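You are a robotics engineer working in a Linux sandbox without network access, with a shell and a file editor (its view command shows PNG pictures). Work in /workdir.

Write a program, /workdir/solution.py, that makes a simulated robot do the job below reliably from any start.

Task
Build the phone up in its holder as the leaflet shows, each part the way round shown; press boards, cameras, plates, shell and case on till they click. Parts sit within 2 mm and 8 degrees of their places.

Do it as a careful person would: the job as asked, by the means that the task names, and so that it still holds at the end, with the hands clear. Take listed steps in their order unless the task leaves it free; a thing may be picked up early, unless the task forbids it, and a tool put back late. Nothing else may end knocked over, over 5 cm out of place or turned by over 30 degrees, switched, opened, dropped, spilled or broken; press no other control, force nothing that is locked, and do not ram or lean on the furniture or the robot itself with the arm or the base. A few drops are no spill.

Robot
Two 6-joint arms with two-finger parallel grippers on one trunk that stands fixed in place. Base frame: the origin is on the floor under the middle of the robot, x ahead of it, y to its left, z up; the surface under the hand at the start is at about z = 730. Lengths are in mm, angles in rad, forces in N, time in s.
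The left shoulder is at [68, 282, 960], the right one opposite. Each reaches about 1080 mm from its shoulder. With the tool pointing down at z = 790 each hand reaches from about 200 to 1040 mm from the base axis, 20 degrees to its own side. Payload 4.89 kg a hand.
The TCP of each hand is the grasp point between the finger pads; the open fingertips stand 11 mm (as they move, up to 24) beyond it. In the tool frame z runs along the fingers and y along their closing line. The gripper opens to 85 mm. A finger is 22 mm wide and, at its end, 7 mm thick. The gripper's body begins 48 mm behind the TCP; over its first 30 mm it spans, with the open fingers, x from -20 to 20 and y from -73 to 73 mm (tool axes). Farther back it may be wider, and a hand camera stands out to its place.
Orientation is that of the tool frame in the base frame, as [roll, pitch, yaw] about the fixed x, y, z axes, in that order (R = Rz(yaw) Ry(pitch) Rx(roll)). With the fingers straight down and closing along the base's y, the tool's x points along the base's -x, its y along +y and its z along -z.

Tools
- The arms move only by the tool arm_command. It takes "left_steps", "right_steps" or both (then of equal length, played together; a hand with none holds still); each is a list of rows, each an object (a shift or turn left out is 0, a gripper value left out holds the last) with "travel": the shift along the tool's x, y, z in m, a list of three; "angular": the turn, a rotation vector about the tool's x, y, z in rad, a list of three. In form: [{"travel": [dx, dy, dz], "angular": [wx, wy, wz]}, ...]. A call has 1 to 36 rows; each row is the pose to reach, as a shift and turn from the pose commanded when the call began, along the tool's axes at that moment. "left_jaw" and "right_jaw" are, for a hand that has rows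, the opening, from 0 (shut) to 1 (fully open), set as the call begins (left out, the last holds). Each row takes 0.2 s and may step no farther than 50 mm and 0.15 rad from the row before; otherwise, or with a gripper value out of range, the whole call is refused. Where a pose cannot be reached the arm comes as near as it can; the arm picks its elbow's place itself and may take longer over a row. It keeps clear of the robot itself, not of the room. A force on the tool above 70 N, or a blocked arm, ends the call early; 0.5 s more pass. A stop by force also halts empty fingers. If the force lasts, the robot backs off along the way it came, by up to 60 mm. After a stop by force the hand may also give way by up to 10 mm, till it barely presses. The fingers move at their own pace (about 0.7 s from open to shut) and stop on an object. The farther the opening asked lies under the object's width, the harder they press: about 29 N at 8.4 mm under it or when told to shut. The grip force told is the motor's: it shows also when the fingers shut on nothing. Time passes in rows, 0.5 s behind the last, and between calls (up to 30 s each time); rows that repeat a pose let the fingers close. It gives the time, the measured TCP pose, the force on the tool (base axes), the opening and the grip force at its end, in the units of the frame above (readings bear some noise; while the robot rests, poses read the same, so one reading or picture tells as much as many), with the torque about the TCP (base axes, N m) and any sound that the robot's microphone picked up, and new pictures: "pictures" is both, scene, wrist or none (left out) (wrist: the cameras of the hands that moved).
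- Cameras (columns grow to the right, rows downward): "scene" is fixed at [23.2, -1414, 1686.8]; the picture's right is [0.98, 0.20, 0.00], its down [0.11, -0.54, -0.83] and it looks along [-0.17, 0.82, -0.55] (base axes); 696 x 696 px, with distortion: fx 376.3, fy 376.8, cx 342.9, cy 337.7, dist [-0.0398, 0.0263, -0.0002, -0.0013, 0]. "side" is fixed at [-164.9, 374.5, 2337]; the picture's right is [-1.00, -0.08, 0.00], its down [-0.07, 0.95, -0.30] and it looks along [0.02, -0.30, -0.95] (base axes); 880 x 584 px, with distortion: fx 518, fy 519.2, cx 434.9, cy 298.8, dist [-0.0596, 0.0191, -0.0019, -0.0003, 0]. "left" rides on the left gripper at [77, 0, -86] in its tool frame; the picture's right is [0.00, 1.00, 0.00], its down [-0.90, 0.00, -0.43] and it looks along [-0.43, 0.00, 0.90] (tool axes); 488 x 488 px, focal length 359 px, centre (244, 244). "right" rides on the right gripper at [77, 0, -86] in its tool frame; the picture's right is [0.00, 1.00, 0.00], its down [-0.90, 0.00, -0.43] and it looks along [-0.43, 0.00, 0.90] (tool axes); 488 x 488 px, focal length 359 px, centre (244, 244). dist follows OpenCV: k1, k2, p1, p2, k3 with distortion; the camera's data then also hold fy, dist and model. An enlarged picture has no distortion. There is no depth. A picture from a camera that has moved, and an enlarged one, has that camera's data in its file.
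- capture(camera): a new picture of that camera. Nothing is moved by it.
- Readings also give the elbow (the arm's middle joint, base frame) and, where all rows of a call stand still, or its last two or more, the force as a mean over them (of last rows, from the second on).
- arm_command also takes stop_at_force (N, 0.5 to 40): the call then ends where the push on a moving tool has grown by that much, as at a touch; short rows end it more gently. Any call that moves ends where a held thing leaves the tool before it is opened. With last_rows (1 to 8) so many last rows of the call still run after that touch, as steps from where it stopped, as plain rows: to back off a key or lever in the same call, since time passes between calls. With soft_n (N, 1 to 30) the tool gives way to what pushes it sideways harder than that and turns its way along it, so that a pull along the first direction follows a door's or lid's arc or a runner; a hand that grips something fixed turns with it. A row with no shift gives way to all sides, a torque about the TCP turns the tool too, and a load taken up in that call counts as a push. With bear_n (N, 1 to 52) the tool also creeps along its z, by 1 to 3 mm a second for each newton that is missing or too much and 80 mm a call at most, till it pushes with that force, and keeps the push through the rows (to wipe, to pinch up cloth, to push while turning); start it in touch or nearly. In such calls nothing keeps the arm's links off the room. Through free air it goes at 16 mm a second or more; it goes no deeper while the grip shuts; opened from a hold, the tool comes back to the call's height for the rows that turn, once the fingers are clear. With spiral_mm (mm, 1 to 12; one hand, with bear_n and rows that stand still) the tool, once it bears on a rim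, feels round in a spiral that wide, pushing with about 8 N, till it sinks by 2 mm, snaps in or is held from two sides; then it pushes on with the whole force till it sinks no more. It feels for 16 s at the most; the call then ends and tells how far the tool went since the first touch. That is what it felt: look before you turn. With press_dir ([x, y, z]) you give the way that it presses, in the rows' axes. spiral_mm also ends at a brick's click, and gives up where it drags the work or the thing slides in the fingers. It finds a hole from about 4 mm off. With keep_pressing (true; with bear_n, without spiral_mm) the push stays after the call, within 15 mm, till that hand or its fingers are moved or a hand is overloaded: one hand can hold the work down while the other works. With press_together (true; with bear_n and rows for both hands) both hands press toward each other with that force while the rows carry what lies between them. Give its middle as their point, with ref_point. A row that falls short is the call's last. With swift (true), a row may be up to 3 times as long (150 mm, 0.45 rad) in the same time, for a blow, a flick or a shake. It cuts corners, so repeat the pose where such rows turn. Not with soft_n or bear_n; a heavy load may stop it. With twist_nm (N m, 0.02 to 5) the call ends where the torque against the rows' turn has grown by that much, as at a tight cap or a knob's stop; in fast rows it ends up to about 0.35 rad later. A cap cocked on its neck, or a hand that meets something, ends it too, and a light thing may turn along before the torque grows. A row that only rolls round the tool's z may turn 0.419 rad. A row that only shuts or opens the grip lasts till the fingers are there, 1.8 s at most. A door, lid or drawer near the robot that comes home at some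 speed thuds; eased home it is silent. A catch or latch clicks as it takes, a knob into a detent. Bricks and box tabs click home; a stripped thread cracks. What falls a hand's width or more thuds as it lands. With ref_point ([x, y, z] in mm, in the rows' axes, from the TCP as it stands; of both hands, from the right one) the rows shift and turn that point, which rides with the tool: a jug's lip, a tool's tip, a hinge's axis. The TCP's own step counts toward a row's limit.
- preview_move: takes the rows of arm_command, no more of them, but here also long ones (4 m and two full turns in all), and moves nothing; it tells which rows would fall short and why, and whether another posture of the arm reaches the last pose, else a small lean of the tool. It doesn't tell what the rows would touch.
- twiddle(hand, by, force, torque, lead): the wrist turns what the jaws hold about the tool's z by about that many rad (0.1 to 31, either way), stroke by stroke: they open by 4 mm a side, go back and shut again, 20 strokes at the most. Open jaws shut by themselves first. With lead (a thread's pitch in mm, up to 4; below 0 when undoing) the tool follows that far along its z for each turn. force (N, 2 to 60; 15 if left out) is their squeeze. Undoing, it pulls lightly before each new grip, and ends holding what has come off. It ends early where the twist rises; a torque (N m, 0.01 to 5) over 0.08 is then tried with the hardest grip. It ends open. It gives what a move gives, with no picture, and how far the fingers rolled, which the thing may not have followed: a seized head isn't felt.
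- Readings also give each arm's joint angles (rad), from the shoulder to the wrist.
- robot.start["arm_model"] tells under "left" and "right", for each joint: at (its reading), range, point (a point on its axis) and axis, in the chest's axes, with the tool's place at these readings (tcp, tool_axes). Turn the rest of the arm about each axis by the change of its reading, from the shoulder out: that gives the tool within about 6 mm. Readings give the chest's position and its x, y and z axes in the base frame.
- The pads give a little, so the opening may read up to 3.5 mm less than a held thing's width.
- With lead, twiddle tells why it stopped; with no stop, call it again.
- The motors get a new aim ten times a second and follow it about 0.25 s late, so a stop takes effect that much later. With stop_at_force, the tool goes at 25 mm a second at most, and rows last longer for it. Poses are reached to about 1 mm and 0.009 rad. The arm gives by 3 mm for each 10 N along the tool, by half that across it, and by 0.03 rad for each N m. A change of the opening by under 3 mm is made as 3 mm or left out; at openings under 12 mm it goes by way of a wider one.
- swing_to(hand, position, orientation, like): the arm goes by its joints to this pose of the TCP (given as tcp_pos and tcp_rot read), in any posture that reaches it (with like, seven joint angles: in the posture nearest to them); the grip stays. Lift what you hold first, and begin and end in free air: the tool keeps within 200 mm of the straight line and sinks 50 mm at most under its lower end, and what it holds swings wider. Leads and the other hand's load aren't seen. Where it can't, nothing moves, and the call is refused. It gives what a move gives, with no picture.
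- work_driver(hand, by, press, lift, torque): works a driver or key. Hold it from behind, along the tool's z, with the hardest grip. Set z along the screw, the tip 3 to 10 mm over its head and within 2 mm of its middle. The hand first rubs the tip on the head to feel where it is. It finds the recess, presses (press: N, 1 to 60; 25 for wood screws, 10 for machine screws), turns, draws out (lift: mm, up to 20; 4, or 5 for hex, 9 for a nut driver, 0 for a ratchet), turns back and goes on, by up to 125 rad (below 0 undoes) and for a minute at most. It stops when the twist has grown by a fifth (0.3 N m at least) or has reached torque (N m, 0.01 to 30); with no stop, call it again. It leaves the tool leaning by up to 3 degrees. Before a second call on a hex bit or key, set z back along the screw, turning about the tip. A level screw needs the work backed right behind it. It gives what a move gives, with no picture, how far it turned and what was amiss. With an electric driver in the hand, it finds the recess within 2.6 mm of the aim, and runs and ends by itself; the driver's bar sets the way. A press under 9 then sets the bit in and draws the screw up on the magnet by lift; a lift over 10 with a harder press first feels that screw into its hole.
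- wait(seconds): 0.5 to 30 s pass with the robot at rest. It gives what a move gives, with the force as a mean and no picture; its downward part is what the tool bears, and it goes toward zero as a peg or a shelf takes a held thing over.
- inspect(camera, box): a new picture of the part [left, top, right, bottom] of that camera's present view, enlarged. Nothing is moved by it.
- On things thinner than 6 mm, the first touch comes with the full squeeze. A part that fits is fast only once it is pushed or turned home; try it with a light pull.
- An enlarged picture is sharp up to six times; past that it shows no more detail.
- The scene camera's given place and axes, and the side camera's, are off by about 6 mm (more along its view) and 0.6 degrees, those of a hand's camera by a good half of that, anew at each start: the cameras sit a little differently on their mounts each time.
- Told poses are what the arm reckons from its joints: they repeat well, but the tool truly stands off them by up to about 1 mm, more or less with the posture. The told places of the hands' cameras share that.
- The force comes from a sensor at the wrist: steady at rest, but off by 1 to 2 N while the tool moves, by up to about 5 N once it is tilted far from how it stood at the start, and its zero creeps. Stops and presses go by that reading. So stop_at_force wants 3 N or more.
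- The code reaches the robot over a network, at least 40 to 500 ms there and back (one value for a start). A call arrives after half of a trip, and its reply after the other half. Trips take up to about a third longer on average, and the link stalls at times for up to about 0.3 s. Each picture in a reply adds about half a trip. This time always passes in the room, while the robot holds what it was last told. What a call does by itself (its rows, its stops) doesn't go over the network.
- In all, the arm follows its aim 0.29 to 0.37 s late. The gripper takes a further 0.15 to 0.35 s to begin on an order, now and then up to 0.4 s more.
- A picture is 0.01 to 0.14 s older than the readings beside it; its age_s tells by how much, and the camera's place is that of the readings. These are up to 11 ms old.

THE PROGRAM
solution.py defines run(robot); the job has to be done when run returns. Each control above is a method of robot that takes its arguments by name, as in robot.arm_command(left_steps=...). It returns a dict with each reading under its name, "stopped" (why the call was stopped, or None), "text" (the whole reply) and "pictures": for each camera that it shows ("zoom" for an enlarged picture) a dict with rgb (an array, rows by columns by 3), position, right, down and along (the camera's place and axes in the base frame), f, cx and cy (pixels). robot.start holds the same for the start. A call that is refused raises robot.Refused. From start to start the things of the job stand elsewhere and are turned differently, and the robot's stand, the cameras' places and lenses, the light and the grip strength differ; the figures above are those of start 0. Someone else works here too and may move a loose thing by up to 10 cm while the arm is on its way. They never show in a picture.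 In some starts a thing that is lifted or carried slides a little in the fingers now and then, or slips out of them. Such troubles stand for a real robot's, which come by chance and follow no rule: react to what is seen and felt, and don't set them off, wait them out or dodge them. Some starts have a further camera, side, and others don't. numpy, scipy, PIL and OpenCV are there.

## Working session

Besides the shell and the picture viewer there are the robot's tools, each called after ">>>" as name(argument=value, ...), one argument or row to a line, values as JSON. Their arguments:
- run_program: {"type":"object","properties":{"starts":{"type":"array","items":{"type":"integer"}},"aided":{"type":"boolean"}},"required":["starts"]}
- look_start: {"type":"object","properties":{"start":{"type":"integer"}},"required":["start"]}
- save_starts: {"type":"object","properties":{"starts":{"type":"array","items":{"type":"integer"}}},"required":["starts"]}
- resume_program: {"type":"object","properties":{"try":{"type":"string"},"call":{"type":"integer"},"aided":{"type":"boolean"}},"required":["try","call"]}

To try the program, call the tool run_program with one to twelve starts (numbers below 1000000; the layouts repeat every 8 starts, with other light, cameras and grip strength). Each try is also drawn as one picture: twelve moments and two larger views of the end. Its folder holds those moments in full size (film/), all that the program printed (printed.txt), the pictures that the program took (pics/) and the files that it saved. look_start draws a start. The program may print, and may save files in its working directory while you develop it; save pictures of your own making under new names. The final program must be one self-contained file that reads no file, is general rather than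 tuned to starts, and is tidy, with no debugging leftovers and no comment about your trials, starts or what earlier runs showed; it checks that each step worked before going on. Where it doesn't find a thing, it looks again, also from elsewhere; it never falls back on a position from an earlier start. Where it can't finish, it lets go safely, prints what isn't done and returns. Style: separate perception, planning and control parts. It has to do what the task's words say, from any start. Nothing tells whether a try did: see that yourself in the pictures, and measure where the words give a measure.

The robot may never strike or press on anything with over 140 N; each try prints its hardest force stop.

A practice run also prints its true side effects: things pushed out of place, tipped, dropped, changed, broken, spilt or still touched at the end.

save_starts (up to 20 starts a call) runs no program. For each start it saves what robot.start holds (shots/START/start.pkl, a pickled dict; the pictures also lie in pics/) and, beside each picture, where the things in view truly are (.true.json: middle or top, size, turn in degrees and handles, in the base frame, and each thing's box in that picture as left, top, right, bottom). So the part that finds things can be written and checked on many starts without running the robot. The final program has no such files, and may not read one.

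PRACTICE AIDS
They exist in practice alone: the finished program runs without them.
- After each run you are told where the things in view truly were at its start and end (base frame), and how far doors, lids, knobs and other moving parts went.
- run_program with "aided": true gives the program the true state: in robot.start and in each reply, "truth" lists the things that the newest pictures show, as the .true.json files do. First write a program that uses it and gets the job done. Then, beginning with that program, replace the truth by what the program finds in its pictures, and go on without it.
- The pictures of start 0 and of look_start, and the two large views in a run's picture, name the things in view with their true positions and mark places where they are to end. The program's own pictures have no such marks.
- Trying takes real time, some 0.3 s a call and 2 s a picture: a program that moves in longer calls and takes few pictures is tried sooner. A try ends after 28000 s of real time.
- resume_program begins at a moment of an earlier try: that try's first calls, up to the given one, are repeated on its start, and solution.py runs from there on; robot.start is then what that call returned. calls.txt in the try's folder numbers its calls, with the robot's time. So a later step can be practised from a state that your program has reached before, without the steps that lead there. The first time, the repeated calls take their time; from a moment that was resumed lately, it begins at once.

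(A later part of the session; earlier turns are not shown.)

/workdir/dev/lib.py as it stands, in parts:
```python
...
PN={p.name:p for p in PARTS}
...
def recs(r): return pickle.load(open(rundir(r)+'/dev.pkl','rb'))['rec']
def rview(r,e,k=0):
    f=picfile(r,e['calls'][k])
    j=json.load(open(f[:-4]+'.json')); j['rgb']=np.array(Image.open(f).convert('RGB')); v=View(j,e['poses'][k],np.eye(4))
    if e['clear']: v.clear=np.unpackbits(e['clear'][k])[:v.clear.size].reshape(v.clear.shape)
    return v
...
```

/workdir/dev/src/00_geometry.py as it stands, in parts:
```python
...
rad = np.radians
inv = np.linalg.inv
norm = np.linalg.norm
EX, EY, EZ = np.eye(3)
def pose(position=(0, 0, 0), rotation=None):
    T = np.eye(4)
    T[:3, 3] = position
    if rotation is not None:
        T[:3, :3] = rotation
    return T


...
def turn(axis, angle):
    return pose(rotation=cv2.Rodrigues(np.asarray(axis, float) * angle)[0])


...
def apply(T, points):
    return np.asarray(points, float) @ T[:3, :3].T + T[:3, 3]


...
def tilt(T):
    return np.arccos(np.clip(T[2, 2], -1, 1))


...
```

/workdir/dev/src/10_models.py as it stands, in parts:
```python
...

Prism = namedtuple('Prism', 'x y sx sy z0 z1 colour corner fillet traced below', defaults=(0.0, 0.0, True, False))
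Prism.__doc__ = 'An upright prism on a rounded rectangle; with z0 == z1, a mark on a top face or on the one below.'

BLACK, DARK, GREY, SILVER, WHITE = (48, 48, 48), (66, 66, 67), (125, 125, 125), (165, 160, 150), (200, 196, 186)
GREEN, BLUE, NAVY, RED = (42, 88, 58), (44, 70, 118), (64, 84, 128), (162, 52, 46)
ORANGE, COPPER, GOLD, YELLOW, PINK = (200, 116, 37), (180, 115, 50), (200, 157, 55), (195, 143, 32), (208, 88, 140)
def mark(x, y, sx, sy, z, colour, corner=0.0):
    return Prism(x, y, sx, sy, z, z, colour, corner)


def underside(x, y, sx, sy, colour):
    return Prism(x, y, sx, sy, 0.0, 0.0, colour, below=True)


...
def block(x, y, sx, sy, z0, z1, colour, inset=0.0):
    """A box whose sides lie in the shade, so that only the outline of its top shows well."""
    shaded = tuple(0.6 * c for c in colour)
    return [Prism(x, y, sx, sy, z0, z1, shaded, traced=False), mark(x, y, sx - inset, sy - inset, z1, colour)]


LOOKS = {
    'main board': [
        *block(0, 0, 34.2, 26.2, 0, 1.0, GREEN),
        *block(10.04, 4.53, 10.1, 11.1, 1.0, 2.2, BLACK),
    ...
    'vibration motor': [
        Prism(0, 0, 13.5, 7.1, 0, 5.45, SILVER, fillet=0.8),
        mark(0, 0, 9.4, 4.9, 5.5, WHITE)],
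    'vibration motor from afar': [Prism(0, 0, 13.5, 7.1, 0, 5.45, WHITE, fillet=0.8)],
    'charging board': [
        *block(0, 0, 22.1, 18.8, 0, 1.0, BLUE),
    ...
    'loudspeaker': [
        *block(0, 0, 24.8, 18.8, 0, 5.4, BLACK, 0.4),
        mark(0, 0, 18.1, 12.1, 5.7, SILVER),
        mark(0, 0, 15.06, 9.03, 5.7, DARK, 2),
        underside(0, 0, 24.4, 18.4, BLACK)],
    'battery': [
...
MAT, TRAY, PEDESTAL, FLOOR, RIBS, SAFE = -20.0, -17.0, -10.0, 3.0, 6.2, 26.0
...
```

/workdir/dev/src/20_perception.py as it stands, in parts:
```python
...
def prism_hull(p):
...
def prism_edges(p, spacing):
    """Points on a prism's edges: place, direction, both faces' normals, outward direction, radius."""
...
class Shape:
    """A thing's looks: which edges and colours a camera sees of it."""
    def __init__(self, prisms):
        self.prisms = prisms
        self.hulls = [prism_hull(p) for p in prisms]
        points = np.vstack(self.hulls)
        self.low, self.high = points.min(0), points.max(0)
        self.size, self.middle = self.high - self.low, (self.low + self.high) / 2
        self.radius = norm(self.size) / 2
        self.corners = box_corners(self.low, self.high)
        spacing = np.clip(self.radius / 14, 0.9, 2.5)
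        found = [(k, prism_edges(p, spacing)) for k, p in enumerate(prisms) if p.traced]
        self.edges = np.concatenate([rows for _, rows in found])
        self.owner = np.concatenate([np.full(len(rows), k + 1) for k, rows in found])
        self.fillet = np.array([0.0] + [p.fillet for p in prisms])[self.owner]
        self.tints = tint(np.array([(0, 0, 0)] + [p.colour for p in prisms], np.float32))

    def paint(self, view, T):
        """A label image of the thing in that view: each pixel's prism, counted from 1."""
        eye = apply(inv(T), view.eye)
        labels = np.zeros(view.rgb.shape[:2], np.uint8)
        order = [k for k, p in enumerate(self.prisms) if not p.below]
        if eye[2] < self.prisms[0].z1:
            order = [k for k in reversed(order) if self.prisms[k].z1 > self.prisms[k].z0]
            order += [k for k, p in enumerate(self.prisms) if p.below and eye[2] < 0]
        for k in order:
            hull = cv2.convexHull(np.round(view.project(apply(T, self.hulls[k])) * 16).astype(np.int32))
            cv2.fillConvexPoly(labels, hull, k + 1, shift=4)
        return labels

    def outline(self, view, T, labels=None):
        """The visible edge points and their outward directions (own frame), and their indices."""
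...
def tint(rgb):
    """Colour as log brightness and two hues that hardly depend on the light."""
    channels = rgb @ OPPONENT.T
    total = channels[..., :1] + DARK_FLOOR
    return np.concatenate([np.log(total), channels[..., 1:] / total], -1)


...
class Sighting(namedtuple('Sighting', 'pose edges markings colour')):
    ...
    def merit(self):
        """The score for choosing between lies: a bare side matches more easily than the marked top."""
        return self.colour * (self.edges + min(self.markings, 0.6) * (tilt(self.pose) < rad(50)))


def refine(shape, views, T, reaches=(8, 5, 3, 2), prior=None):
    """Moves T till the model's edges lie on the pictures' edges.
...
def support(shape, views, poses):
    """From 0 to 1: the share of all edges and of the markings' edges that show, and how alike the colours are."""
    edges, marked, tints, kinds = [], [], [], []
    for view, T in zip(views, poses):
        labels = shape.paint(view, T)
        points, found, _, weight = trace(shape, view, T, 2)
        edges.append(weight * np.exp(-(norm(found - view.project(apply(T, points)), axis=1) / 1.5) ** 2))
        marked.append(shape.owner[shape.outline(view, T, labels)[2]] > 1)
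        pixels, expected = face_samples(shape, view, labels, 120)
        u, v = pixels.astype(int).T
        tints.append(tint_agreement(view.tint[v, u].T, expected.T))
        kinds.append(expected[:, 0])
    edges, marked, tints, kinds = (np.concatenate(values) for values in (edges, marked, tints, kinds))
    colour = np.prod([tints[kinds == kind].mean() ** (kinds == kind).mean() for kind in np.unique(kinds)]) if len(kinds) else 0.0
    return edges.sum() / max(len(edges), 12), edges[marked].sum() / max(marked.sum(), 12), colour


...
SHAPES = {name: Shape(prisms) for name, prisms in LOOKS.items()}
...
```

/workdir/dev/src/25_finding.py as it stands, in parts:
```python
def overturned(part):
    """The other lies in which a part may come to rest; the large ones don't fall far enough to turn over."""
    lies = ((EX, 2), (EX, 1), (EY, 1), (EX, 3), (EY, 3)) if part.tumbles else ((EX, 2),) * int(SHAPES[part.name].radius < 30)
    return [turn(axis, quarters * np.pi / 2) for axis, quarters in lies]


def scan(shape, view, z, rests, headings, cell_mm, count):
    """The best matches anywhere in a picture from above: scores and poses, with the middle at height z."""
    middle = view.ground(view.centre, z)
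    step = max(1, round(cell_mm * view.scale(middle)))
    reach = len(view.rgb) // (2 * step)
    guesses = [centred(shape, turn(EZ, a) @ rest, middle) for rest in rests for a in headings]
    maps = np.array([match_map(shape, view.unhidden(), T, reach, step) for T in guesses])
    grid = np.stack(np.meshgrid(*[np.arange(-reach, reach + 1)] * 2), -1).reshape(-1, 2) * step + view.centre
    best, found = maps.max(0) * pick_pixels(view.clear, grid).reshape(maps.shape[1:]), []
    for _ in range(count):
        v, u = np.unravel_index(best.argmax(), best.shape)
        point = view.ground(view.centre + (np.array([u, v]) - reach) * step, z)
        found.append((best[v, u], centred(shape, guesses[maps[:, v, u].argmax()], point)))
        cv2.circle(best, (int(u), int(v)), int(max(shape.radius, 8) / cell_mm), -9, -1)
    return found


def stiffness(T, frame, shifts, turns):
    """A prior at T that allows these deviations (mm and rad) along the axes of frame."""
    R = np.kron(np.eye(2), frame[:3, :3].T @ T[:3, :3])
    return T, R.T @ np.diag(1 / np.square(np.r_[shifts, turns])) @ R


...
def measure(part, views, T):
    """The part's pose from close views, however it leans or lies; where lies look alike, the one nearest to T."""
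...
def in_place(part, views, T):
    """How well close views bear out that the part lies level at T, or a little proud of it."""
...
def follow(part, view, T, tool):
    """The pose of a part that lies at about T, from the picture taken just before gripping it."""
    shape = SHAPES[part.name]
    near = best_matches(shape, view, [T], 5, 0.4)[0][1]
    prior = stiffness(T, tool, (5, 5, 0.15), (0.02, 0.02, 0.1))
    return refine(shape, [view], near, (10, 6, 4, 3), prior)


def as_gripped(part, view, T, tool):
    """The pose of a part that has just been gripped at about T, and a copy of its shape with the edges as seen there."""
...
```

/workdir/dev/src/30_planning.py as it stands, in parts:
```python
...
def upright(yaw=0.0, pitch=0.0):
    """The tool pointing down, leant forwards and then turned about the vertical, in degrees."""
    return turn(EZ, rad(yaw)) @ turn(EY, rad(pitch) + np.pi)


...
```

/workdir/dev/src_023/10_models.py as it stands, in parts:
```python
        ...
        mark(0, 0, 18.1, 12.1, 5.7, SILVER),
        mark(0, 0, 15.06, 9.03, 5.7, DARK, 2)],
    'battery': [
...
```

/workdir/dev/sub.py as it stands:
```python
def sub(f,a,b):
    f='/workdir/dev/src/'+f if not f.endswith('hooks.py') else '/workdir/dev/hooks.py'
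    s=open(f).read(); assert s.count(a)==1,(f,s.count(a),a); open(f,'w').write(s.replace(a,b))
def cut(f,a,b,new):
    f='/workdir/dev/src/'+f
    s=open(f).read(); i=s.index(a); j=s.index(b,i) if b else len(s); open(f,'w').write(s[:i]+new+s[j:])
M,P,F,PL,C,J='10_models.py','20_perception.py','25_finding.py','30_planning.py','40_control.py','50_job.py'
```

View /workdir/pics/a.png

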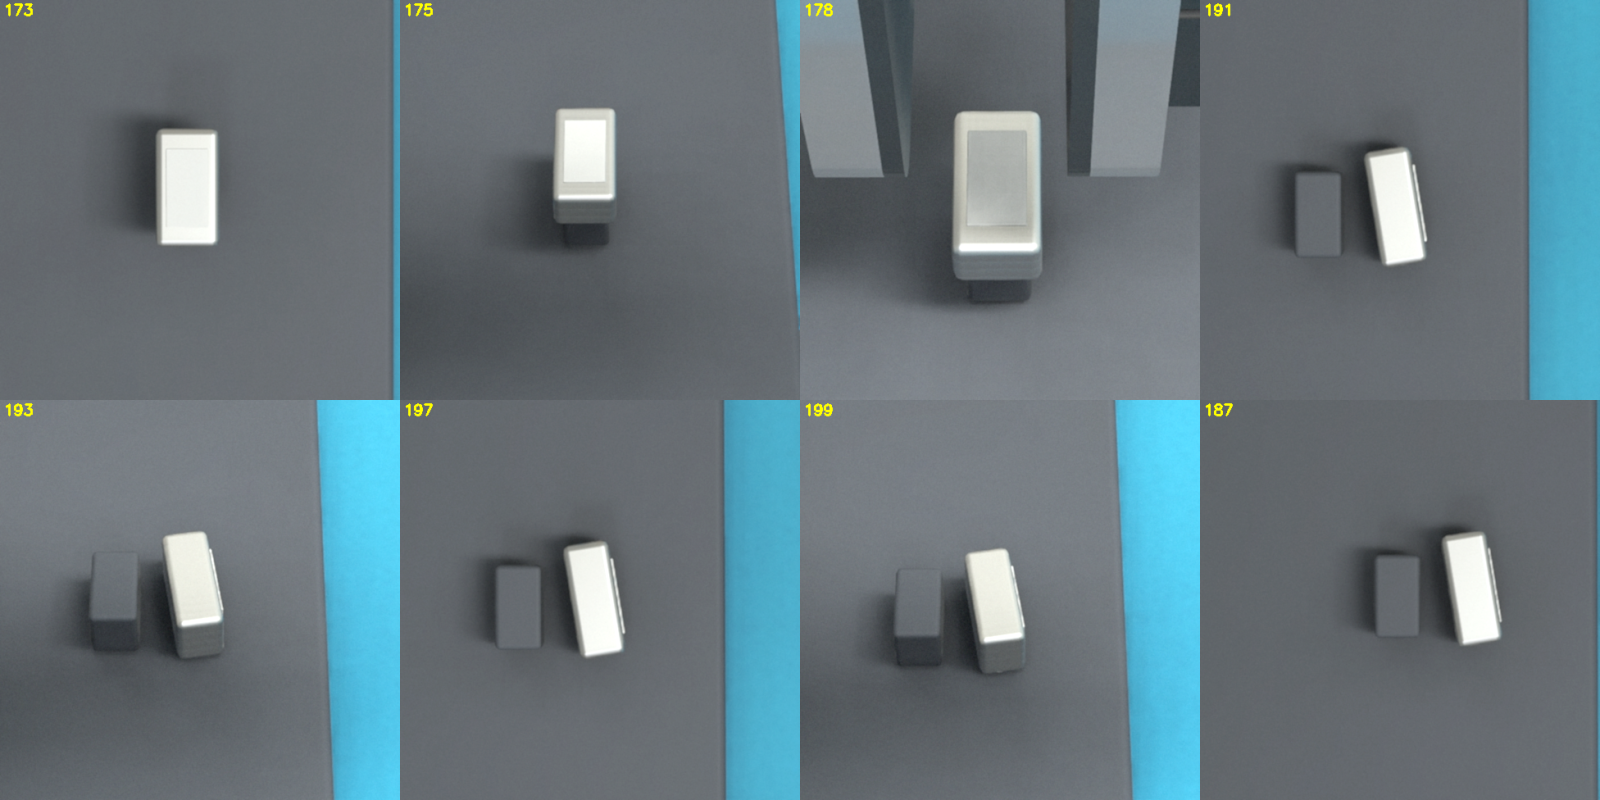

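```bash
cd /workdir && cat dev/lib.py dev/t_meas.py; sed -n 119,124p dev/src/20_perception.py; sed -n 186,242p dev/src/20_perception.py
```

```text
import glob, os, pickle, time, sys
_d=os.path.dirname(os.path.abspath(__file__))
for _f in sorted(glob.glob(_d+'/src/[0-9]*.py')): exec(compile(open(_f).read(),_f,'exec'))
np.set_printoptions(precision=2,suppress=True,linewidth=170)
def ld(s,n,m=np.eye(4),run='005'):
    pic=pickle.load(open(f'{_d}/../runs/{run}_start{s}/{n}.pkl','rb'))['pic']; return View(pic,told_pose(pic),m)
def overlay(view,items,gain=True,rot=True):
    a=view.rgb.astype(float)
    if gain: a=np.clip(a/np.percentile(a,99.7),0,1)**0.75*255
    a=np.ascontiguousarray(a.astype(np.uint8)); a[view.clear==0]//=2
    for sh,T in items:
        for p in view.project(apply(T,sh.outline(view,T)[0])): cv2.circle(a,tuple(np.round(p*16).astype(int)),14,(0,255,0),-1,cv2.LINE_AA,4)
    return a[::-1,::-1].copy() if rot else a
def sheet(ims,cols,out,size=None):
    if size: ims=[cv2.resize(i,(size,size),interpolation=cv2.INTER_AREA) for i in ims]
    ims=ims+[ims[0]*0]*(-len(ims)%cols)
    cv2.imwrite(f'{_d}/../pics/{out}.png',np.vstack([np.hstack(ims[i:i+cols]) for i in range(0,len(ims),cols)])[...,::-1])
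TN={'battery':'lithium battery','SIM carrier':'sim carrier'}
RIGHT=('battery','SIM carrier','rear shell','bumper case')
NAMES=[n for n in LOOKS if 'chassis' not in n and 'tray' not in n]
PN={p.name:p for p in PARTS}
def tviews(s,n,cal,ks=(0,1,2)): return [ld(s,TN.get(n,n).replace(' ','_')+str(k),cal[s,'r' if n in RIGHT else 'l'][0]) for k in ks]
def truth(s,n): return pickle.load(open(f'{_d}/../runs/005_start{s}/truth.pkl','rb'))[TN.get(n,n)]
import json
from PIL import Image
def rundir(r): return f'{_d}/../runs/{r}'
def recs(r): return pickle.load(open(rundir(r)+'/dev.pkl','rb'))['rec']
def rview(r,e,k=0):
    f=picfile(r,e['calls'][k])
    j=json.load(open(f[:-4]+'.json')); j['rgb']=np.array(Image.open(f).convert('RGB')); v=View(j,e['poses'][k],np.eye(4))
    if e['clear']: v.clear=np.unpackbits(e['clear'][k])[:v.clear.size].reshape(v.clear.shape)
    return v
def label(im,t):
    im=np.ascontiguousarray(im); cv2.putText(im,t,(4,18),0,.6,(255,255,0),2); return im
def picfile(r,n):
    calls=[int(l.split()[0]) for l in open(rundir(r)+'/calls.txt') if 'inspect' in l or 'capture' in l]
    files=sorted((f for f in glob.glob(rundir(r)+'/pics/*.png') if not os.path.basename(f).startswith('000')),key=lambda f:int(os.path.basename(f).split('_')[0]))
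    return files[calls.index(n)-(len(calls)-len(files))]
def rectify(v,F,a,b,s=20,grid=1):
    """the plane z=0 of frame F, x range a (to the right), y range b (upwards)"""
    X,Y=np.meshgrid(np.arange(a[0],a[1],1/s),np.arange(b[1],b[0],-1/s)); px=v.project(apply(F,np.dstack([X,Y,0*X]))).astype(np.float32)
    im=cv2.remap(v.rgb,px[...,0],px[...,1],cv2.INTER_CUBIC).astype(float); im=np.ascontiguousarray((np.clip(im/np.percentile(im,99.5),0,1)**.7*255).astype(np.uint8))
    for x in range(int(np.ceil(a[0])),int(a[1]),grid):
        u=int((x-a[0])*s); cv2.line(im,(u,0),(u,14 if x%5==0 else 6),(255,0,0),1)
        if x%5==0: cv2.putText(im,str(x),(u-8,28),0,.45,(255,0,0),1)
    for y in range(int(np.ceil(b[0])),int(b[1]),grid):
        u=int((b[1]-y)*s); cv2.line(im,(0,u),(14 if y%5==0 else 6,u),(255,0,0),1)
        if y%5==0: cv2.putText(im,str(y),(16,u+4),0,.45,(255,0,0),1)
    return im
from lib import *
cal=pickle.load(open('cal.pkl','rb')); fits=pickle.load(open('fits.pkl','rb'))
for p in PARTS:
    line=[]; t0=time.time()
    for s in range(8,16):
        t=truth(s,p.name); sh=SHAPES[p.name]; T=centred(sh,turn(EZ,rad(t['yaw']+94)),np.array(t['centre'])+[1,-1,2])
        f=measure(p,tviews(s,p.name,cal,(0,1)),T); z=corners_of(f.pose@part_solids(p))[:,2].min()-cal[s,p.side[0]][1][2,3]
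        line.append('%.2f t%.0f/%d z%.1f'%(f.score(),np.degrees(tilt(f.pose)),t['tilt'],z-min((-17,-10),key=lambda l:abs(l-z))))
    print(p.name[:7],'|'.join(line),'%.1fs'%((time.time()-t0)/8))
def tint(rgb):
    """Colour as log brightness and two hues that hardly depend on the light."""
    channels = rgb @ OPPONENT.T
    total = channels[..., :1] + DARK_FLOOR
    return np.concatenate([np.log(total), channels[..., 1:] / total], -1)



def tint_agreement(seen, expected):
    """1 where the tints (first axis) are alike, falling to 0."""
    gap = ((seen[0] - expected[0]) / 0.9) ** 2 + ((seen[1] - expected[1]) ** 2 + (seen[2] - expected[2]) ** 2) / 0.55 ** 2
    return np.exp(-gap)


def face_samples(shape, view, labels, count=48):
    """Pixels inside the thing's faces, with the tint to expect and a weight that favours small faces."""
    x, y, w, h = cv2.boundingRect(labels)
    patch = cv2.copyMakeBorder(labels[y:y + h, x:x + w], 1, 1, 1, 1, cv2.BORDER_CONSTANT) if w else labels[:1, :1] * 0
    square = np.ones((3, 3), np.uint8)
    v, u = np.nonzero((patch > 0) & (cv2.erode(patch, square) == cv2.dilate(patch, square)))
    pixels, tints = np.c_[u + x - 1, v + y - 1], shape.tints[patch[v, u]]
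    visible = pick_pixels(view.clear, pixels) > 0
    pixels, tints = pixels[visible], tints[visible]
    if len(pixels) < 4:
        return np.zeros((0, 2)), np.zeros((0, 3))
    _, group, sizes = np.unique(tints[:, 0], return_inverse=True, return_counts=True)
    order = np.argsort(group, kind='stable')
    weight = np.cumsum(sizes[group[order]] ** -0.5)
    chosen = order[np.searchsorted(weight, (np.arange(count) + 0.5) / count * weight[-1])]
    return pixels[chosen], tints[chosen]


def match_map(shape, view, T, reach, step):
    """How well the thing, posed so, matches the picture at each shift of up to reach grid steps."""
    labels = shape.paint(view, T)
    points, along, _ = shape.outline(view, T, labels)
    inner, tints = face_samples(shape, view, labels)
    if len(points) < 8 or not len(inner):
        return np.zeros((2 * reach + 1,) * 2)
    few = slice(None, None, len(points) // 90 + 1)
    pixels = view.project(apply(T, points[few]))
    tx, ty = unit(view.project(apply(T, points[few] + 0.1 * along[few])) - pixels).T
    key = (step, reach)
    if key not in view.fields:
        padded = np.pad(view.field(step), ((0, 0), (reach, reach + 1), (reach, reach + 1)))
        view.fields[key] = np.lib.stride_tricks.sliding_window_view(padded, (2 * reach + 1,) * 2, axis=(1, 2))
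    windows = view.fields[key]
    u, v = np.round(pixels / step).astype(int).T
    edges = np.tensordot(np.array([ty * ty - tx * tx, -2 * tx * ty], np.float32), windows[:2, v, u], 2) / len(u)
    u, v = np.round(inner / step).astype(int).T
    return edges + tint_agreement(windows[2:, v, u], tints.T[..., None, None]).mean(0)


def best_shift(shape, view, T, reach_mm, cell_mm):
    """The best match near T: its score and the pixel where the thing's middle then lies."""
    middle = apply(T, shape.middle)
    scale = view.scale(middle)
    step = max(1, round(cell_mm * scale))
    reach = int(np.ceil(reach_mm * scale / step))
    scores = match_map(shape, view, T, reach, step)
    v, u = np.unravel_index(scores.argmax(), scores.shape)
    return scores[v, u], view.project(middle) + (np.array([u, v]) - reach) * step
```

```bash
cd /workdir && rm -rf dev/src_028 && cp -r dev/src dev/src_028 && cat > dev/t_mot2.py <<'EOF'
"""t_mot2.py part [only]: reruns the recorded measure/in_place/follow/gripped of a part"""
from lib import *
name=sys.argv[1]; part=PN[name]; sh=SHAPES[name]
def cases(kinds):
    for d in sorted(glob.glob(_d+'/../runs/02[378]_start*')):
        r=os.path.basename(d)
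        for e in recs(r):
            if e['part']==name and e['kind'] in kinds and (e['score'][0]+e['score'][1]/2>0.8): yield r,e
def vs(r,e):
    v=[rview(r,e,k) for k in range(len(e['calls']))]
    q=apply(inv(e['chassis']),e['T'][:3,3])
    if abs(q[0])<28.6 and abs(q[1])<64 and e['kind'] in('measure','in_place'):
        for x in v: x.rim=e['chassis'][2,3]+RIBS
    return v
if __name__=='__main__':
    S={}
    for r,e in cases(('measure','in_place','follow','gripped')):
        if r=='028_start4' and e['calls'][0]>295: continue
        v=vs(r,e); k=e['kind']
        f=measure(part,v,e['T']) if k=='measure' else in_place(part,v,e['T']) if k=='in_place' else follow(part,v[0],e['T'],e['tool']) if k=='follow' else as_gripped(part,v[0],e['T'],e['tool'])[0]
        m=lambda T:apply(inv(e['chassis'])@T,sh.middle); d=m(f.pose)-m(e['out']); da=np.degrees(np.arccos(np.clip(f.pose[:3,2]@e['out'][:3,2],-1,1)))
        S.setdefault(k,[]).append([e['score'][0],f.edges,f.markings,e['score'][1],f.colour,*d,m(f.pose)[2]-sh.middle[2]])
        if k in('measure','in_place') and (norm(d)>1.5 or da>8): print(r[2:],e['calls'][-1],k[:4],'%.2f/%.2f -> %.2f/%.2f/%.2f'%(*e['score'],*f[1:]),m(f.pose).round(1),'d',d.round(1),'tilt %.0f>%.0f'%(np.degrees(tilt(e['out'])),np.degrees(tilt(f.pose))))
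    for k,a in S.items(): a=np.array(a); print(k,len(a),'med',np.median(a,0),'low',np.percentile(a[:,:5],10,axis=0))
EOF
cat > /tmp/e.py <<'EOF'
import sys; sys.path.insert(0,'/workdir/dev')
from sub import *
sub(M,"""corner fillet traced below', defaults=(0.0, 0.0, True, False))
Prism.__doc__ = 'An upright prism on a rounded rectangle; with z0 == z1, a mark on a top face or on the one below.'
""","""corner fillet traced face', defaults=(0.0, 0.0, True, None))
Prism.__doc__ = \"\"\"An upright prism on a rounded rectangle; with z0 == z1, a mark on top of one.

With a face (one of the LIES) it is given in that turned frame, and shows only while that frame is upright.
\"\"\"

LIES = [turn(axis, quarters * np.pi / 2) for axis, quarters in ((EX, 0), (EX, 2), (EX, 1), (EY, 1), (EX, 3), (EY, 3))]
""")
sub(M,"""    return Prism(x, y, sx, sy, 0.0, 0.0, colour, below=True)
""","""    return Prism(x, -y, sx, sy, 0.0, 0.0, colour, face=LIES[1])
""")
sub(M,"""

LOOKS = {""","""

def stout_block(sx, sy, sz, colour, inset):
    \"\"\"As block, for a box that may lie on any of its faces.\"\"\"
    prisms = block(0, 0, sx, sy, 0, sz, colour)[:1]
    for lie in LIES:
        size, (x, y, z) = np.abs(lie[:3, :3].T) @ (sx, sy, sz), apply(inv(lie), (0, 0, sz / 2))
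        prisms.append(mark(x, y, *(size[:2] - inset), z + size[2] / 2, colour)._replace(face=lie))
    return prisms


LOOKS = {""")
sub(M,"""        Prism(0, 0, 13.5, 7.1, 0, 5.45, SILVER, fillet=0.8),
        mark(0, 0, 9.4, 4.9, 5.5, WHITE)],
    'vibration motor from afar': [Prism(0, 0, 13.5, 7.1, 0, 5.45, WHITE, fillet=0.8)],
""","""        *stout_block(13.5, 7.1, 5.45, WHITE, 0.5),
        mark(0, 0, 9.4, 4.9, 5.8, (185, 185, 185))],
    'vibration motor from afar': stout_block(13.5, 7.1, 5.45, WHITE, 0.3),
""")
sub(M,"""        *block(0, 0, 24.8, 18.8, 0, 5.4, BLACK, 0.4),
""","""        *stout_block(24.8, 18.8, 5.4, BLACK, 0.4),
""")
sub(M,"""5.7, DARK, 2),
        underside(0, 0, 24.4, 18.4, BLACK)],""","5.7, DARK, 2)],")
sub(P,"""        self.hulls = [prism_hull(p) for p in prisms]
""","""        frames = [np.eye(3) if p.face is None else p.face[:3, :3] for p in prisms]
        self.hulls = [prism_hull(p) @ R.T for p, R in zip(prisms, frames)]
""")
sub(P,"(k, prism_edges(p, spacing)) for","(k, prism_edges(p, spacing) @ frames[k].T) for")
sub(P,"""        self.tints = tint(""","""        self.markings = [k + 1 for k, p in enumerate(prisms) if k and p.face is None]
        self.tints = tint(""")
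cut(P,"        order = [k for k, p in enumerate(self.prisms) if not p.below]","        for k in order:","""        order = [k for k, p in enumerate(self.prisms) if p.face is None]
        lit = [k for k, p in enumerate(self.prisms) if p.face is not None and (T @ p.face)[2, 2] > 0.7]
        if eye[2] < self.prisms[0].z1:
            order = [k for k in reversed(order) if self.prisms[k].z1 > self.prisms[k].z0] + lit
        else:
            order[1:1] = lit
""")
sub(P,"marked.append(shape.owner[shape.outline(view, T, labels)[2]] > 1)","marked.append(np.isin(shape.owner[shape.outline(view, T, labels)[2]], shape.markings))")
cut(F,"    lies = ((EX, 2), (EX, 1)","\n\ndef scan","    return LIES[1:] if part.tumbles else LIES[1:2] if SHAPES[part.name].radius < 30 else []\n")
EOF
python /tmp/e.py && cd dev && (timeout 550 python t_mot2.py "vibration motor" & timeout 550 python t_mot2.py loudspeaker > /tmp/spk.txt; wait; cat /tmp/spk.txt)
```

```text
Traceback (most recent call last):
Traceback (most recent call last):
  File "/workdir/dev/t_mot2.py", line 17, in <module>
    for r,e in cases(('measure','in_place','follow','gripped')):
               ~~~~~^^^^^^^^^^^^^^^^^^^^^^^^^^^^^^^^^^^^^^^^^^^
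  File "/workdir/dev/t_mot2.py", line 5, in cases
    for d in sorted(glob.glob(_d+'/../runs/02[378]_start*')):
                              ^^
  File "/workdir/dev/t_mot2.py", line 17, in <module>
    for r,e in cases(('measure','in_place','follow','gripped')):
               ~~~~~^^^^^^^^^^^^^^^^^^^^^^^^^^^^^^^^^^^^^^^^^^^
NameError: name '_d' is not defined. Did you mean: 'ld'?
  File "/workdir/dev/t_mot2.py", line 5, in cases
    for d in sorted(glob.glob(_d+'/../runs/02[378]_start*')):
                              ^^
NameError: name '_d' is not defined. Did you mean: 'ld'?
```

```bash
cd /workdir/dev && sed -i "s#_d+'/../runs#'/workdir/runs#" t_mot2.py && (timeout 550 python t_mot2.py "vibration motor" & timeout 550 python t_mot2.py loudspeaker > /tmp/spk.txt; wait; cat /tmp/spk.txt) 2>&1 | cut -c1-150 | sed 's/  */ /g'
```

```text
3_start32 173 in_p 0.67/0.80 -> 0.51/0.33/0.79 [19.2 29.6 7.6] d [ 0. -0.1 1.7] tilt 0>0
3_start33 194 in_p 0.63/0.81 -> 0.59/0.51/0.68 [18. 29.2 5.9] d [-0.3 0.1 -1.8] tilt 0>0
3_start36 152 meas 0.62/0.85 -> 0.60/0.38/0.85 [-140.5 140.3 -5.5] d [-0.8 -0.2 1.8] tilt 0>12
3_start39 173 in_p 0.67/0.84 -> 0.56/0.41/0.82 [18.6 29.7 7.5] d [ 0. -0. 1.9] tilt 0>0
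7_start0 266 meas 0.57/0.89 -> 0.66/0.51/0.75 [-140. 140.4 -7.2] d [-0.8 -0. -1.6] tilt 26>0
7_start0 288 in_p 0.62/0.77 -> 0.61/0.38/0.63 [18.4 29.1 7.9] d [-0.2 -0. -2. ] tilt 0>0
7_start0 288 meas 0.60/0.78 -> 0.67/0.31/0.63 [20.3 29. 8.4] d [ 1.7 -0.3 -2. ] tilt 0>20
7_start0 303 meas 0.66/0.76 -> 0.87/0.00/0.71 [18.4 29.3 10. ] d [ 0.6 0. -2. ] tilt 8>180
7_start0 325 in_p 0.61/0.76 -> 0.51/0.41/0.57 [19.1 29.5 5.5] d [-0.3 0.2 -2.7] tilt 0>0
7_start0 333 meas 0.95/0.85 -> 0.64/0.37/0.64 [21.3 28.9 8.2] d [ 1.3 -0.3 -1.5] tilt 128>27
7_start6 270 in_p 0.69/0.84 -> 0.53/0.50/0.72 [18.5 28.9 5.7] d [-0.3 0.1 -1.6] tilt 0>0
8_start14 243 meas 0.97/0.79 -> 1.00/1.00/0.88 [ 25.6 26.3 -16.2] d [ 2. -3.1 -12.4] tilt 90>69
8_start14 247 meas 0.64/0.64 -> 0.83/0.83/0.83 [ 24.6 19.5 -21.6] d [ 4.1 -11. -22.9] tilt 5>76
8_start2 245 in_p 0.62/0.84 -> 0.58/0.42/0.83 [18.6 29.6 7.4] d [ 0.1 -0. 1.6] tilt 0>0
8_start3 189 meas 0.72/0.79 -> 0.76/0.00/0.81 [-139.2 130.6 -13.6] d [-0.6 -0.3 1. ] tilt 95>90
8_start3 199 meas 0.45/0.74 -> 0.84/0.00/0.75 [-139.6 131. -12.7] d [-0.6 0. -3.4] tilt 29>90
8_start3 207 meas 0.65/0.41 -> 0.48/0.00/0.61 [-169. 122.4 -20.4] d [ 6.6 3.6 -6.7] tilt 108>96
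8_start3 211 meas 0.33/0.99 -> 0.26/0.20/0.93 [-214.4 142.2 -19.9] d [-1.6 -3.3 2.7] tilt 90>34
8_start3 215 meas 0.33/0.98 -> 0.16/0.40/0.90 [-214.1 146. -19.5] d [-1.2 -8.6 2.8] tilt 90>46
8_start3 221 meas 0.59/0.47 -> 0.49/0.00/0.50 [-175. 121.9 -22.1] d [ -0. 3.2 -13.6] tilt 98>95
8_start3 225 meas 0.83/0.81 -> 0.87/0.28/0.81 [-139.5 130.8 -12.6] d [-0.7 -0.3 1.3] tilt 93>89
8_start4 292 meas 0.99/0.84 -> 0.81/0.74/0.87 [24.7 29.4 -0.1] d [ 5.2 -0.2 -4. ] tilt 113>80
measure 38 med [ 0.67 0.63 0.47 0.85 0.84 -0.07 -0.15 0.04 -10.35] low [0.56 0.49 0. 0.74 0.64]
follow 27 med [ 0.69 0.41 0.54 0.71 0.7 -0.11 0.03 -0.02 -9.98] low [0.63 0.37 0.37 0.63 0.59]
in_place 19 med [ 0.63 0.57 0.42 0.81 0.73 -0.1 -0.01 -0.36 3.44] low [0.57 0.51 0.32 0.75 0.63]
gripped 5 med [ 0.67 0.7 0.51 0.43 0.49 -0.08 -0.02 -0.45 -9.99] low [0.61 0.51 0. 0.36 0.35]
7_start0 636 meas 0.73/0.71 -> 0.93/0.82/0.82 [-140.4 195.7 -0.7] d [-2.3 0.3 0.9] tilt 110>89
7_start0 658 meas 0.57/0.80 -> 0.52/0.00/0.74 [-145.4 195.6 -9.4] d [ 0.2 0. -2.5] tilt 95>100
7_start5 503 meas 0.49/0.72 -> 0.53/0.46/0.73 [-135.3 0.6 -25.6] d [ 0.7 -7.2 5.5] tilt 91>90
measure 33 med [ 0.88 0.88 0.96 0.92 0.92 0. 0. 0. -16.61] low [0.79 0.8 0.53 0.71 0.73]
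follow 30 med [ 0.89 0.89 0.94 0.89 0.89 0. 0. 0. -16.91] low [0.84 0.82 0.82 0.64 0.64]
gripped 30 med [ 0.76 0.76 0.91 0.84 0.84 0. 0. 0. -16.95] low [0.7 0.7 0.78 0.63 0.65]
in_place 16 med [0.88 0.88 0.97 0.88 0.88 0. 0. 0. 3.18] low [0.86 0.86 0.95 0.84 0.84]
```

```bash
cd /workdir/dev && cat > t_mot3.py <<'EOF'
import sys; sys.argv=['','vibration motor']
from t_mot2 import *
D=[]
for r,e in cases(('measure','in_place','follow')):
    if tilt(e['out'])<rad(3) and not (r=='028_start4' and e['calls'][0]>295) and r!='027_start0':
        T=e['out'].copy(); z=T[2,3]-e['chassis'][2,3]; T[2,3]+=min((3-z,-10-z,-17-z),key=abs); D.append((e['kind'],vs(r,e),T))
D=D[::2]
def ev(x,show=False):
    body=Prism(0,0,13.5,7.1,0,5.45,tuple(.6*c for c in WHITE),traced=False)
    s=Shape([body,mark(0,0,x[0],x[1],x[2],WHITE)._replace(face=LIES[0]),mark(0,0,x[3],x[4],x[5],(185,185,185))]); R={}
    for k,v,T in D:
        f=refine(s,v,T,(7,4,3,2),stiffness(T,T,(2,2,.15 if k=='follow' else 1.5),(.01,.01,.05))); R.setdefault(k,[]).append([f.edges,f.markings,f.pose[2,3]-T[2,3]])
    if show: print(np.round(x,2),{k:(np.mean(a,0).round(2),np.std(a,0)[2].round(2)) for k,a in R.items()})
    return np.mean([np.mean(a,0)[0] for a in R.values()])
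x=np.array([13,6.6,5.45,9.4,4.9,5.8]); best=ev(x,True)
for step in (.3,.15,.07):
    for i in range(6):
        for s in (1,-1):
            while True:
                y=x.copy(); y[i]+=s*step; v=ev(y)
                if v>best+1e-3: best,x=v,y
                else: break
    ev(x,True)
EOF
timeout 560 python t_mot3.py 2>&1 | sed 's/array//g; s/np.float64//g'
```

```text
[13.    6.6   5.45  9.4   4.9   5.8 ] {'measure': (([ 0.55,  0.49, -0.15]), (0.22)), 'in_place': (([0.54, 0.42, 0.06]), (0.25)), 'follow': (([0.41, 0.63, 0.01]), (0.01))}
[13.3   6.9   5.45  9.1   4.9   5.8 ] {'measure': (([ 0.74,  0.6 , -0.53]), (0.31)), 'in_place': (([ 0.61,  0.47, -0.23]), (0.21)), 'follow': (([0.74, 0.83, 0.02]), (0.01))}
[13.3   7.05  5.3   9.1   4.9   5.8 ] {'measure': (([ 0.74,  0.64, -0.56]), (0.34)), 'in_place': (([ 0.68,  0.46, -0.07]), (0.23)), 'follow': (([0.84, 0.77, 0.01]), (0.02))}
[13.3   7.05  5.37  9.1   4.9   5.8 ] {'measure': (([ 0.73,  0.62, -0.6 ]), (0.34)), 'in_place': (([ 0.68,  0.46, -0.12]), (0.23)), 'follow': (([0.85, 0.8 , 0.  ]), (0.02))}
```

```bash
cd /workdir && cat > /tmp/e.py <<'EOF'
import sys; sys.path.insert(0,'/workdir/dev')
from sub import *
sub(M,"""        *stout_block(13.5, 7.1, 5.45, WHITE, 0.5),
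        mark(0, 0, 9.4, 4.9, 5.8, (185, 185, 185))],
    'vibration motor from afar': stout_block(13.5, 7.1, 5.45, WHITE, 0.3),
""","""        *stout_block(13.45, 7.15, 5.4, WHITE, 0.12),
        mark(0, 0, 9.1, 4.9, 5.8, LIGHT_GREY)],
    'vibration motor from afar': stout_block(13.45, 7.15, 5.4, WHITE, 0.12),
""")
sub(M,"BLACK, DARK, GREY, SILVER, WHITE = (48, 48, 48), (66, 66, 67), (125, 125, 125), (165, 160, 150), (200, 196, 186)\n",
"BLACK, DARK, GREY, LIGHT_GREY = (48, 48, 48), (66, 66, 67), (125, 125, 125), (185, 185, 185)\nSILVER, WHITE = (165, 160, 150), (200, 196, 186)\n")
EOF
python /tmp/e.py; cd dev; (timeout 550 python t_mot2.py "vibration motor" & (cat t_surv.py | head -30 > /tmp/spk.txt; timeout 500 python t_surv.py 2>&1 | tail -12 > /tmp/spk.txt); wait; cat /tmp/spk.txt) 2>&1 | cut -c1-150 | sed 's/  */ /g'
```

```text
3_start33 194 in_p 0.63/0.81 -> 0.71/0.60/0.60 [17.9 29. 5.8] d [-0.4 0. -1.9] tilt 0>0
3_start35 175 in_p 0.75/0.87 -> 0.80/0.78/0.73 [19. 29.3 5.3] d [-0.3 0. -1.6] tilt 0>0
3_start36 173 in_p 0.58/0.81 -> 0.60/0.37/0.65 [18.5 28.7 5.3] d [-0.2 -0.1 -1.9] tilt 0>1
3_start37 194 in_p 0.64/0.85 -> 0.72/0.71/0.67 [18.5 29.3 6. ] d [-0.4 0. -1.8] tilt 0>0
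3_start38 173 in_p 0.65/0.87 -> 0.75/0.59/0.69 [19.3 29.2 5.7] d [-0.3 0. -1.6] tilt 0>0
7_start0 266 meas 0.57/0.89 -> 0.68/0.73/0.73 [-139.8 140.4 -7.6] d [-0.6 0. -2. ] tilt 26>0
7_start0 288 in_p 0.62/0.77 -> 0.57/0.36/0.61 [18.4 29.3 8. ] d [-0.2 0.2 -1.9] tilt 0>0
7_start0 303 meas 0.66/0.76 -> 0.64/0.32/0.64 [20.1 29.1 7.6] d [ 2.3 -0.2 -4.4] tilt 8>27
7_start0 333 meas 0.95/0.85 -> 0.58/0.34/0.71 [21.2 29.1 8.7] d [ 1.2 0. -1.1] tilt 128>0
7_start6 270 in_p 0.69/0.84 -> 0.76/0.68/0.67 [18.5 28.8 5.6] d [-0.3 -0. -1.7] tilt 0>0
8_start1 199 in_p 0.52/0.83 -> 0.62/0.38/0.73 [19.1 30. 5.3] d [-0.1 -0.1 -2.3] tilt 0>0
8_start14 243 meas 0.97/0.79 -> 0.83/0.83/0.81 [25.4 21.5 -5.3] d [ 1.7 -8. -1.5] tilt 90>79
8_start14 247 meas 0.64/0.64 -> 0.83/0.83/0.82 [ 24.6 19.5 -21.6] d [ 4.1 -11. -22.8] tilt 5>75
8_start14 257 meas 0.80/0.89 -> 0.83/0.00/0.84 [ 6.5 27.6 12.1] d [-0. -0.1 -0.7] tilt 170>165
8_start3 189 meas 0.72/0.79 -> 0.42/0.39/0.61 [-139.9 132.6 -10.1] d [-1.2 1.6 4.5] tilt 95>33
8_start3 199 meas 0.45/0.74 -> 0.53/0.42/0.71 [-139.2 129.4 -11.6] d [-0.2 -1.6 -2.3] tilt 29>35
8_start3 207 meas 0.65/0.41 -> 0.28/0.29/0.51 [-170.9 121.1 -22.7] d [ 4.6 2.3 -9. ] tilt 108>34
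8_start3 215 meas 0.33/0.98 -> 0.25/0.20/0.93 [-214.6 152.3 -19.6] d [-1.7 -2.3 2.7] tilt 90>32
8_start3 221 meas 0.59/0.47 -> 0.43/0.00/0.57 [-169.7 119.6 -20.8] d [ 5.2 0.9 -12.3] tilt 98>105
8_start3 225 meas 0.83/0.81 -> 0.53/0.41/0.72 [-139.1 129.4 -12.1] d [-0.3 -1.7 1.7] tilt 93>36
8_start3 235 meas 0.78/0.81 -> 0.53/0.43/0.72 [-138.7 129.5 -11.1] d [-0. -1.6 2.9] tilt 93>35
8_start3 308 in_p 0.64/0.81 -> 0.51/0.36/0.76 [18.5 29.5 8. ] d [0.1 0.1 1.8] tilt 0>0
8_start4 292 meas 0.99/0.84 -> 0.86/0.83/0.86 [24.7 29.6 -0.1] d [ 5.2 0.1 -4. ] tilt 113>79
measure 38 med [ 0.67 0.73 0.55 0.85 0.82 0.09 -0. -0.56 -10.95] low [0.56 0.43 0.27 0.74 0.63]
follow 27 med [ 0.69 0.85 0.76 0.71 0.68 -0.12 0.01 -0.02 -9.99] low [0.63 0.62 0.47 0.63 0.57]
in_place 19 med [ 0.63 0.7 0.54 0.81 0.67 -0.15 0. -1.3 2.8 ] low [0.57 0.56 0.37 0.75 0.6 ]
gripped 5 med [ 0.67 0.67 0.6 0.43 0.48 -0.06 -0.31 -0.3 -10.08] low [0.61 0.58 0. 0.36 0.27]
```

```bash
cd /workdir && cat > /tmp/e.py <<'EOF'
import sys; sys.path.insert(0,'/workdir/dev')
from sub import *
sub(M,"""        *stout_block(13.45, 7.15, 5.4, WHITE, 0.12),
        mark(0, 0, 9.1, 4.9, 5.8, LIGHT_GREY)],
    'vibration motor from afar': stout_block(13.45, 7.15, 5.4, WHITE, 0.12),
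""","""        *stout_block(13.45, 7.15, 5.05, WHITE, 0.12),
        mark(0, 0, 9.1, 4.9, 5.45, LIGHT_GREY)],
    'vibration motor from afar': stout_block(13.45, 7.15, 5.05, WHITE, 0.12),
""")
sub(P,"min(self.markings, 0.6) * (tilt","np.clip(1.5 * self.markings - 0.3, 0, 0.6) * (tilt")
EOF
python /tmp/e.py; cd dev; cat t_surv.py; (timeout 550 python t_mot2.py "vibration motor" | grep -v in_p.0 & (timeout 500 python t_mot2.py earpiece > /tmp/spk.txt); wait; cat /tmp/spk.txt) 2>&1 | cut -c1-150 | sed 's/  */ /g'
```

```text
"""t_surv.py run...: the first survey of each arm, replayed"""
from lib import *
def surveys(r):
    d=pickle.load(open(rundir(r)+'/dev.pkl','rb')); out=[]
    ks=sorted(d['states'])
    for n in ks[:-1]:
        st=d['states'][n]; part=PARTS[len(st['fitted'])]; c=min(k for k in d['looked'] if k>n)
        out.append((part,st,c,d['looked'][c][0]))
    return out
def sview(r,c,P): return rview(r,dict(calls=[c],poses=[P],clear=None))
if __name__=='__main__':
  for r in sys.argv[1:]:
    r=r.replace('_','_start'); line=[]; seen=set(); t0=time.time()
    for part,st,c,P in surveys(r):
        if part.side in seen: continue
        seen.add(part.side); v=sview(r,c,P); parts=[p for p in PARTS if p.side==part.side]; b=st[part.side]
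        Worker.mask(v,Bench(part.side,b['chassis'],[]).blocks(HOLDER_BLOCKS+CHASSIS_BLOCKS[:1]))
        found=sort_out(parts,v,b['chassis'][2,3]+TRAY+4,{})
        for p in parts:
            if p not in found: line.append(p.name+' MISSING'); continue
            sh=SHAPES[p.name]; g=glimpse(distant_shape(p),v.unhidden(),found[p]); e=norm((apply(inv(b['tray']),apply(found[p],sh.middle)))[:2]-p.stand)
            line.append('%s %.1f/%.1f%s%s'%(p.name[:3],g.score(),g.markings,'' if e<3 else ' @%.0f'%e,' T' if tilt(g.pose)>1 else ''))
    print(r[9:],' '.join(line),'%.0fs'%(time.time()-t0))
7_start0 266 meas 0.57/0.89 -> 0.68/0.73/0.75 [-139.8 140.4 -7.4] d [-0.5 0. -1.7] tilt 26>0
7_start0 303 meas 0.66/0.76 -> 0.65/0.33/0.64 [20.1 29.1 7.8] d [ 2.2 -0.2 -4. ] tilt 8>27
7_start0 333 meas 0.95/0.85 -> 0.61/0.32/0.73 [19.2 29.1 11.1] d [-0.6 0. 1.3] tilt 128>0
8_start14 243 meas 0.97/0.79 -> 0.99/0.99/0.87 [ 25.8 25.4 -15.5] d [ 2.3 -4. -11.8] tilt 90>69
8_start14 247 meas 0.64/0.64 -> 0.83/0.83/0.82 [ 25.1 19.4 -22.6] d [ 4.6 -11. -23.7] tilt 5>79
8_start3 189 meas 0.72/0.79 -> 0.72/0.00/0.81 [-139.8 130.7 -11.9] d [-1.1 -0.1 2.6] tilt 95>90
8_start3 199 meas 0.45/0.74 -> 0.90/0.00/0.75 [-139.4 131. -13.2] d [-0.4 0. -3.8] tilt 29>90
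8_start3 207 meas 0.65/0.41 -> 0.52/0.00/0.45 [-173.4 118.9 -21.4] d [ 2.3 0.2 -7.7] tilt 108>90
8_start3 221 meas 0.59/0.47 -> 0.46/0.00/0.63 [-169.3 120.6 -20.3] d [ 5.6 1.7 -11.8] tilt 98>96
8_start3 225 meas 0.83/0.81 -> 0.87/0.85/0.82 [-139.2 130.7 -13.3] d [-0.5 -0.2 0.5] tilt 93>88
8_start3 235 meas 0.78/0.81 -> 0.80/0.80/0.81 [-139.7 130.7 -12.1] d [-1. -0.2 1.9] tilt 93>88
8_start4 292 meas 0.99/0.84 -> 0.87/0.83/0.86 [24.8 29.6 -0. ] d [ 5.5 0.1 -4. ] tilt 113>79
measure 38 med [ 0.67 0.74 0.61 0.85 0.83 0.16 0. -0.22 -10.61] low [0.56 0.56 0. 0.74 0.69]
follow 27 med [ 0.69 0.83 0.76 0.71 0.69 0.08 0.01 -0. -9.98] low [0.63 0.58 0.38 0.63 0.58]
in_place 19 med [ 0.63 0.68 0.52 0.81 0.68 -0.09 0. -0.67 3.12] low [0.57 0.57 0.38 0.75 0.61]
gripped 5 med [ 0.67 0.68 0.57 0.43 0.48 0.12 -0.01 -0.27 -10.05] low [0.61 0.57 0. 0.36 0.33]
3_start38 199 meas 0.79/0.88 -> 0.78/0.00/0.87 [ 44.1 242.9 -13.2] d [ 0.1 -0.1 1. ] tilt 117>180
3_start38 241 meas 0.97/0.83 -> 0.94/0.00/0.83 [-138.2 194.9 -7.3] d [-0. 0. 0.] tilt 180>115
measure 33 med [ 0.94 0.94 0.96 0.81 0.81 0. 0. 0. -14.23] low [0.85 0.85 0. 0.74 0.74]
follow 32 med [ 0.84 0.84 0.94 0.56 0.56 0. 0. 0. -14.49] low [0.75 0.75 0. 0.39 0.39]
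in_place 15 med [0.9 0.9 0.98 0.74 0.74 0. 0. 0. 3.05] low [0.88 0.88 0.95 0.67 0.67]
gripped 12 med [ 0.74 0.74 0.6 0.24 0.24 0. 0. 0. -9.91] low [0.7 0.7 0. 0.14 0.14]
```

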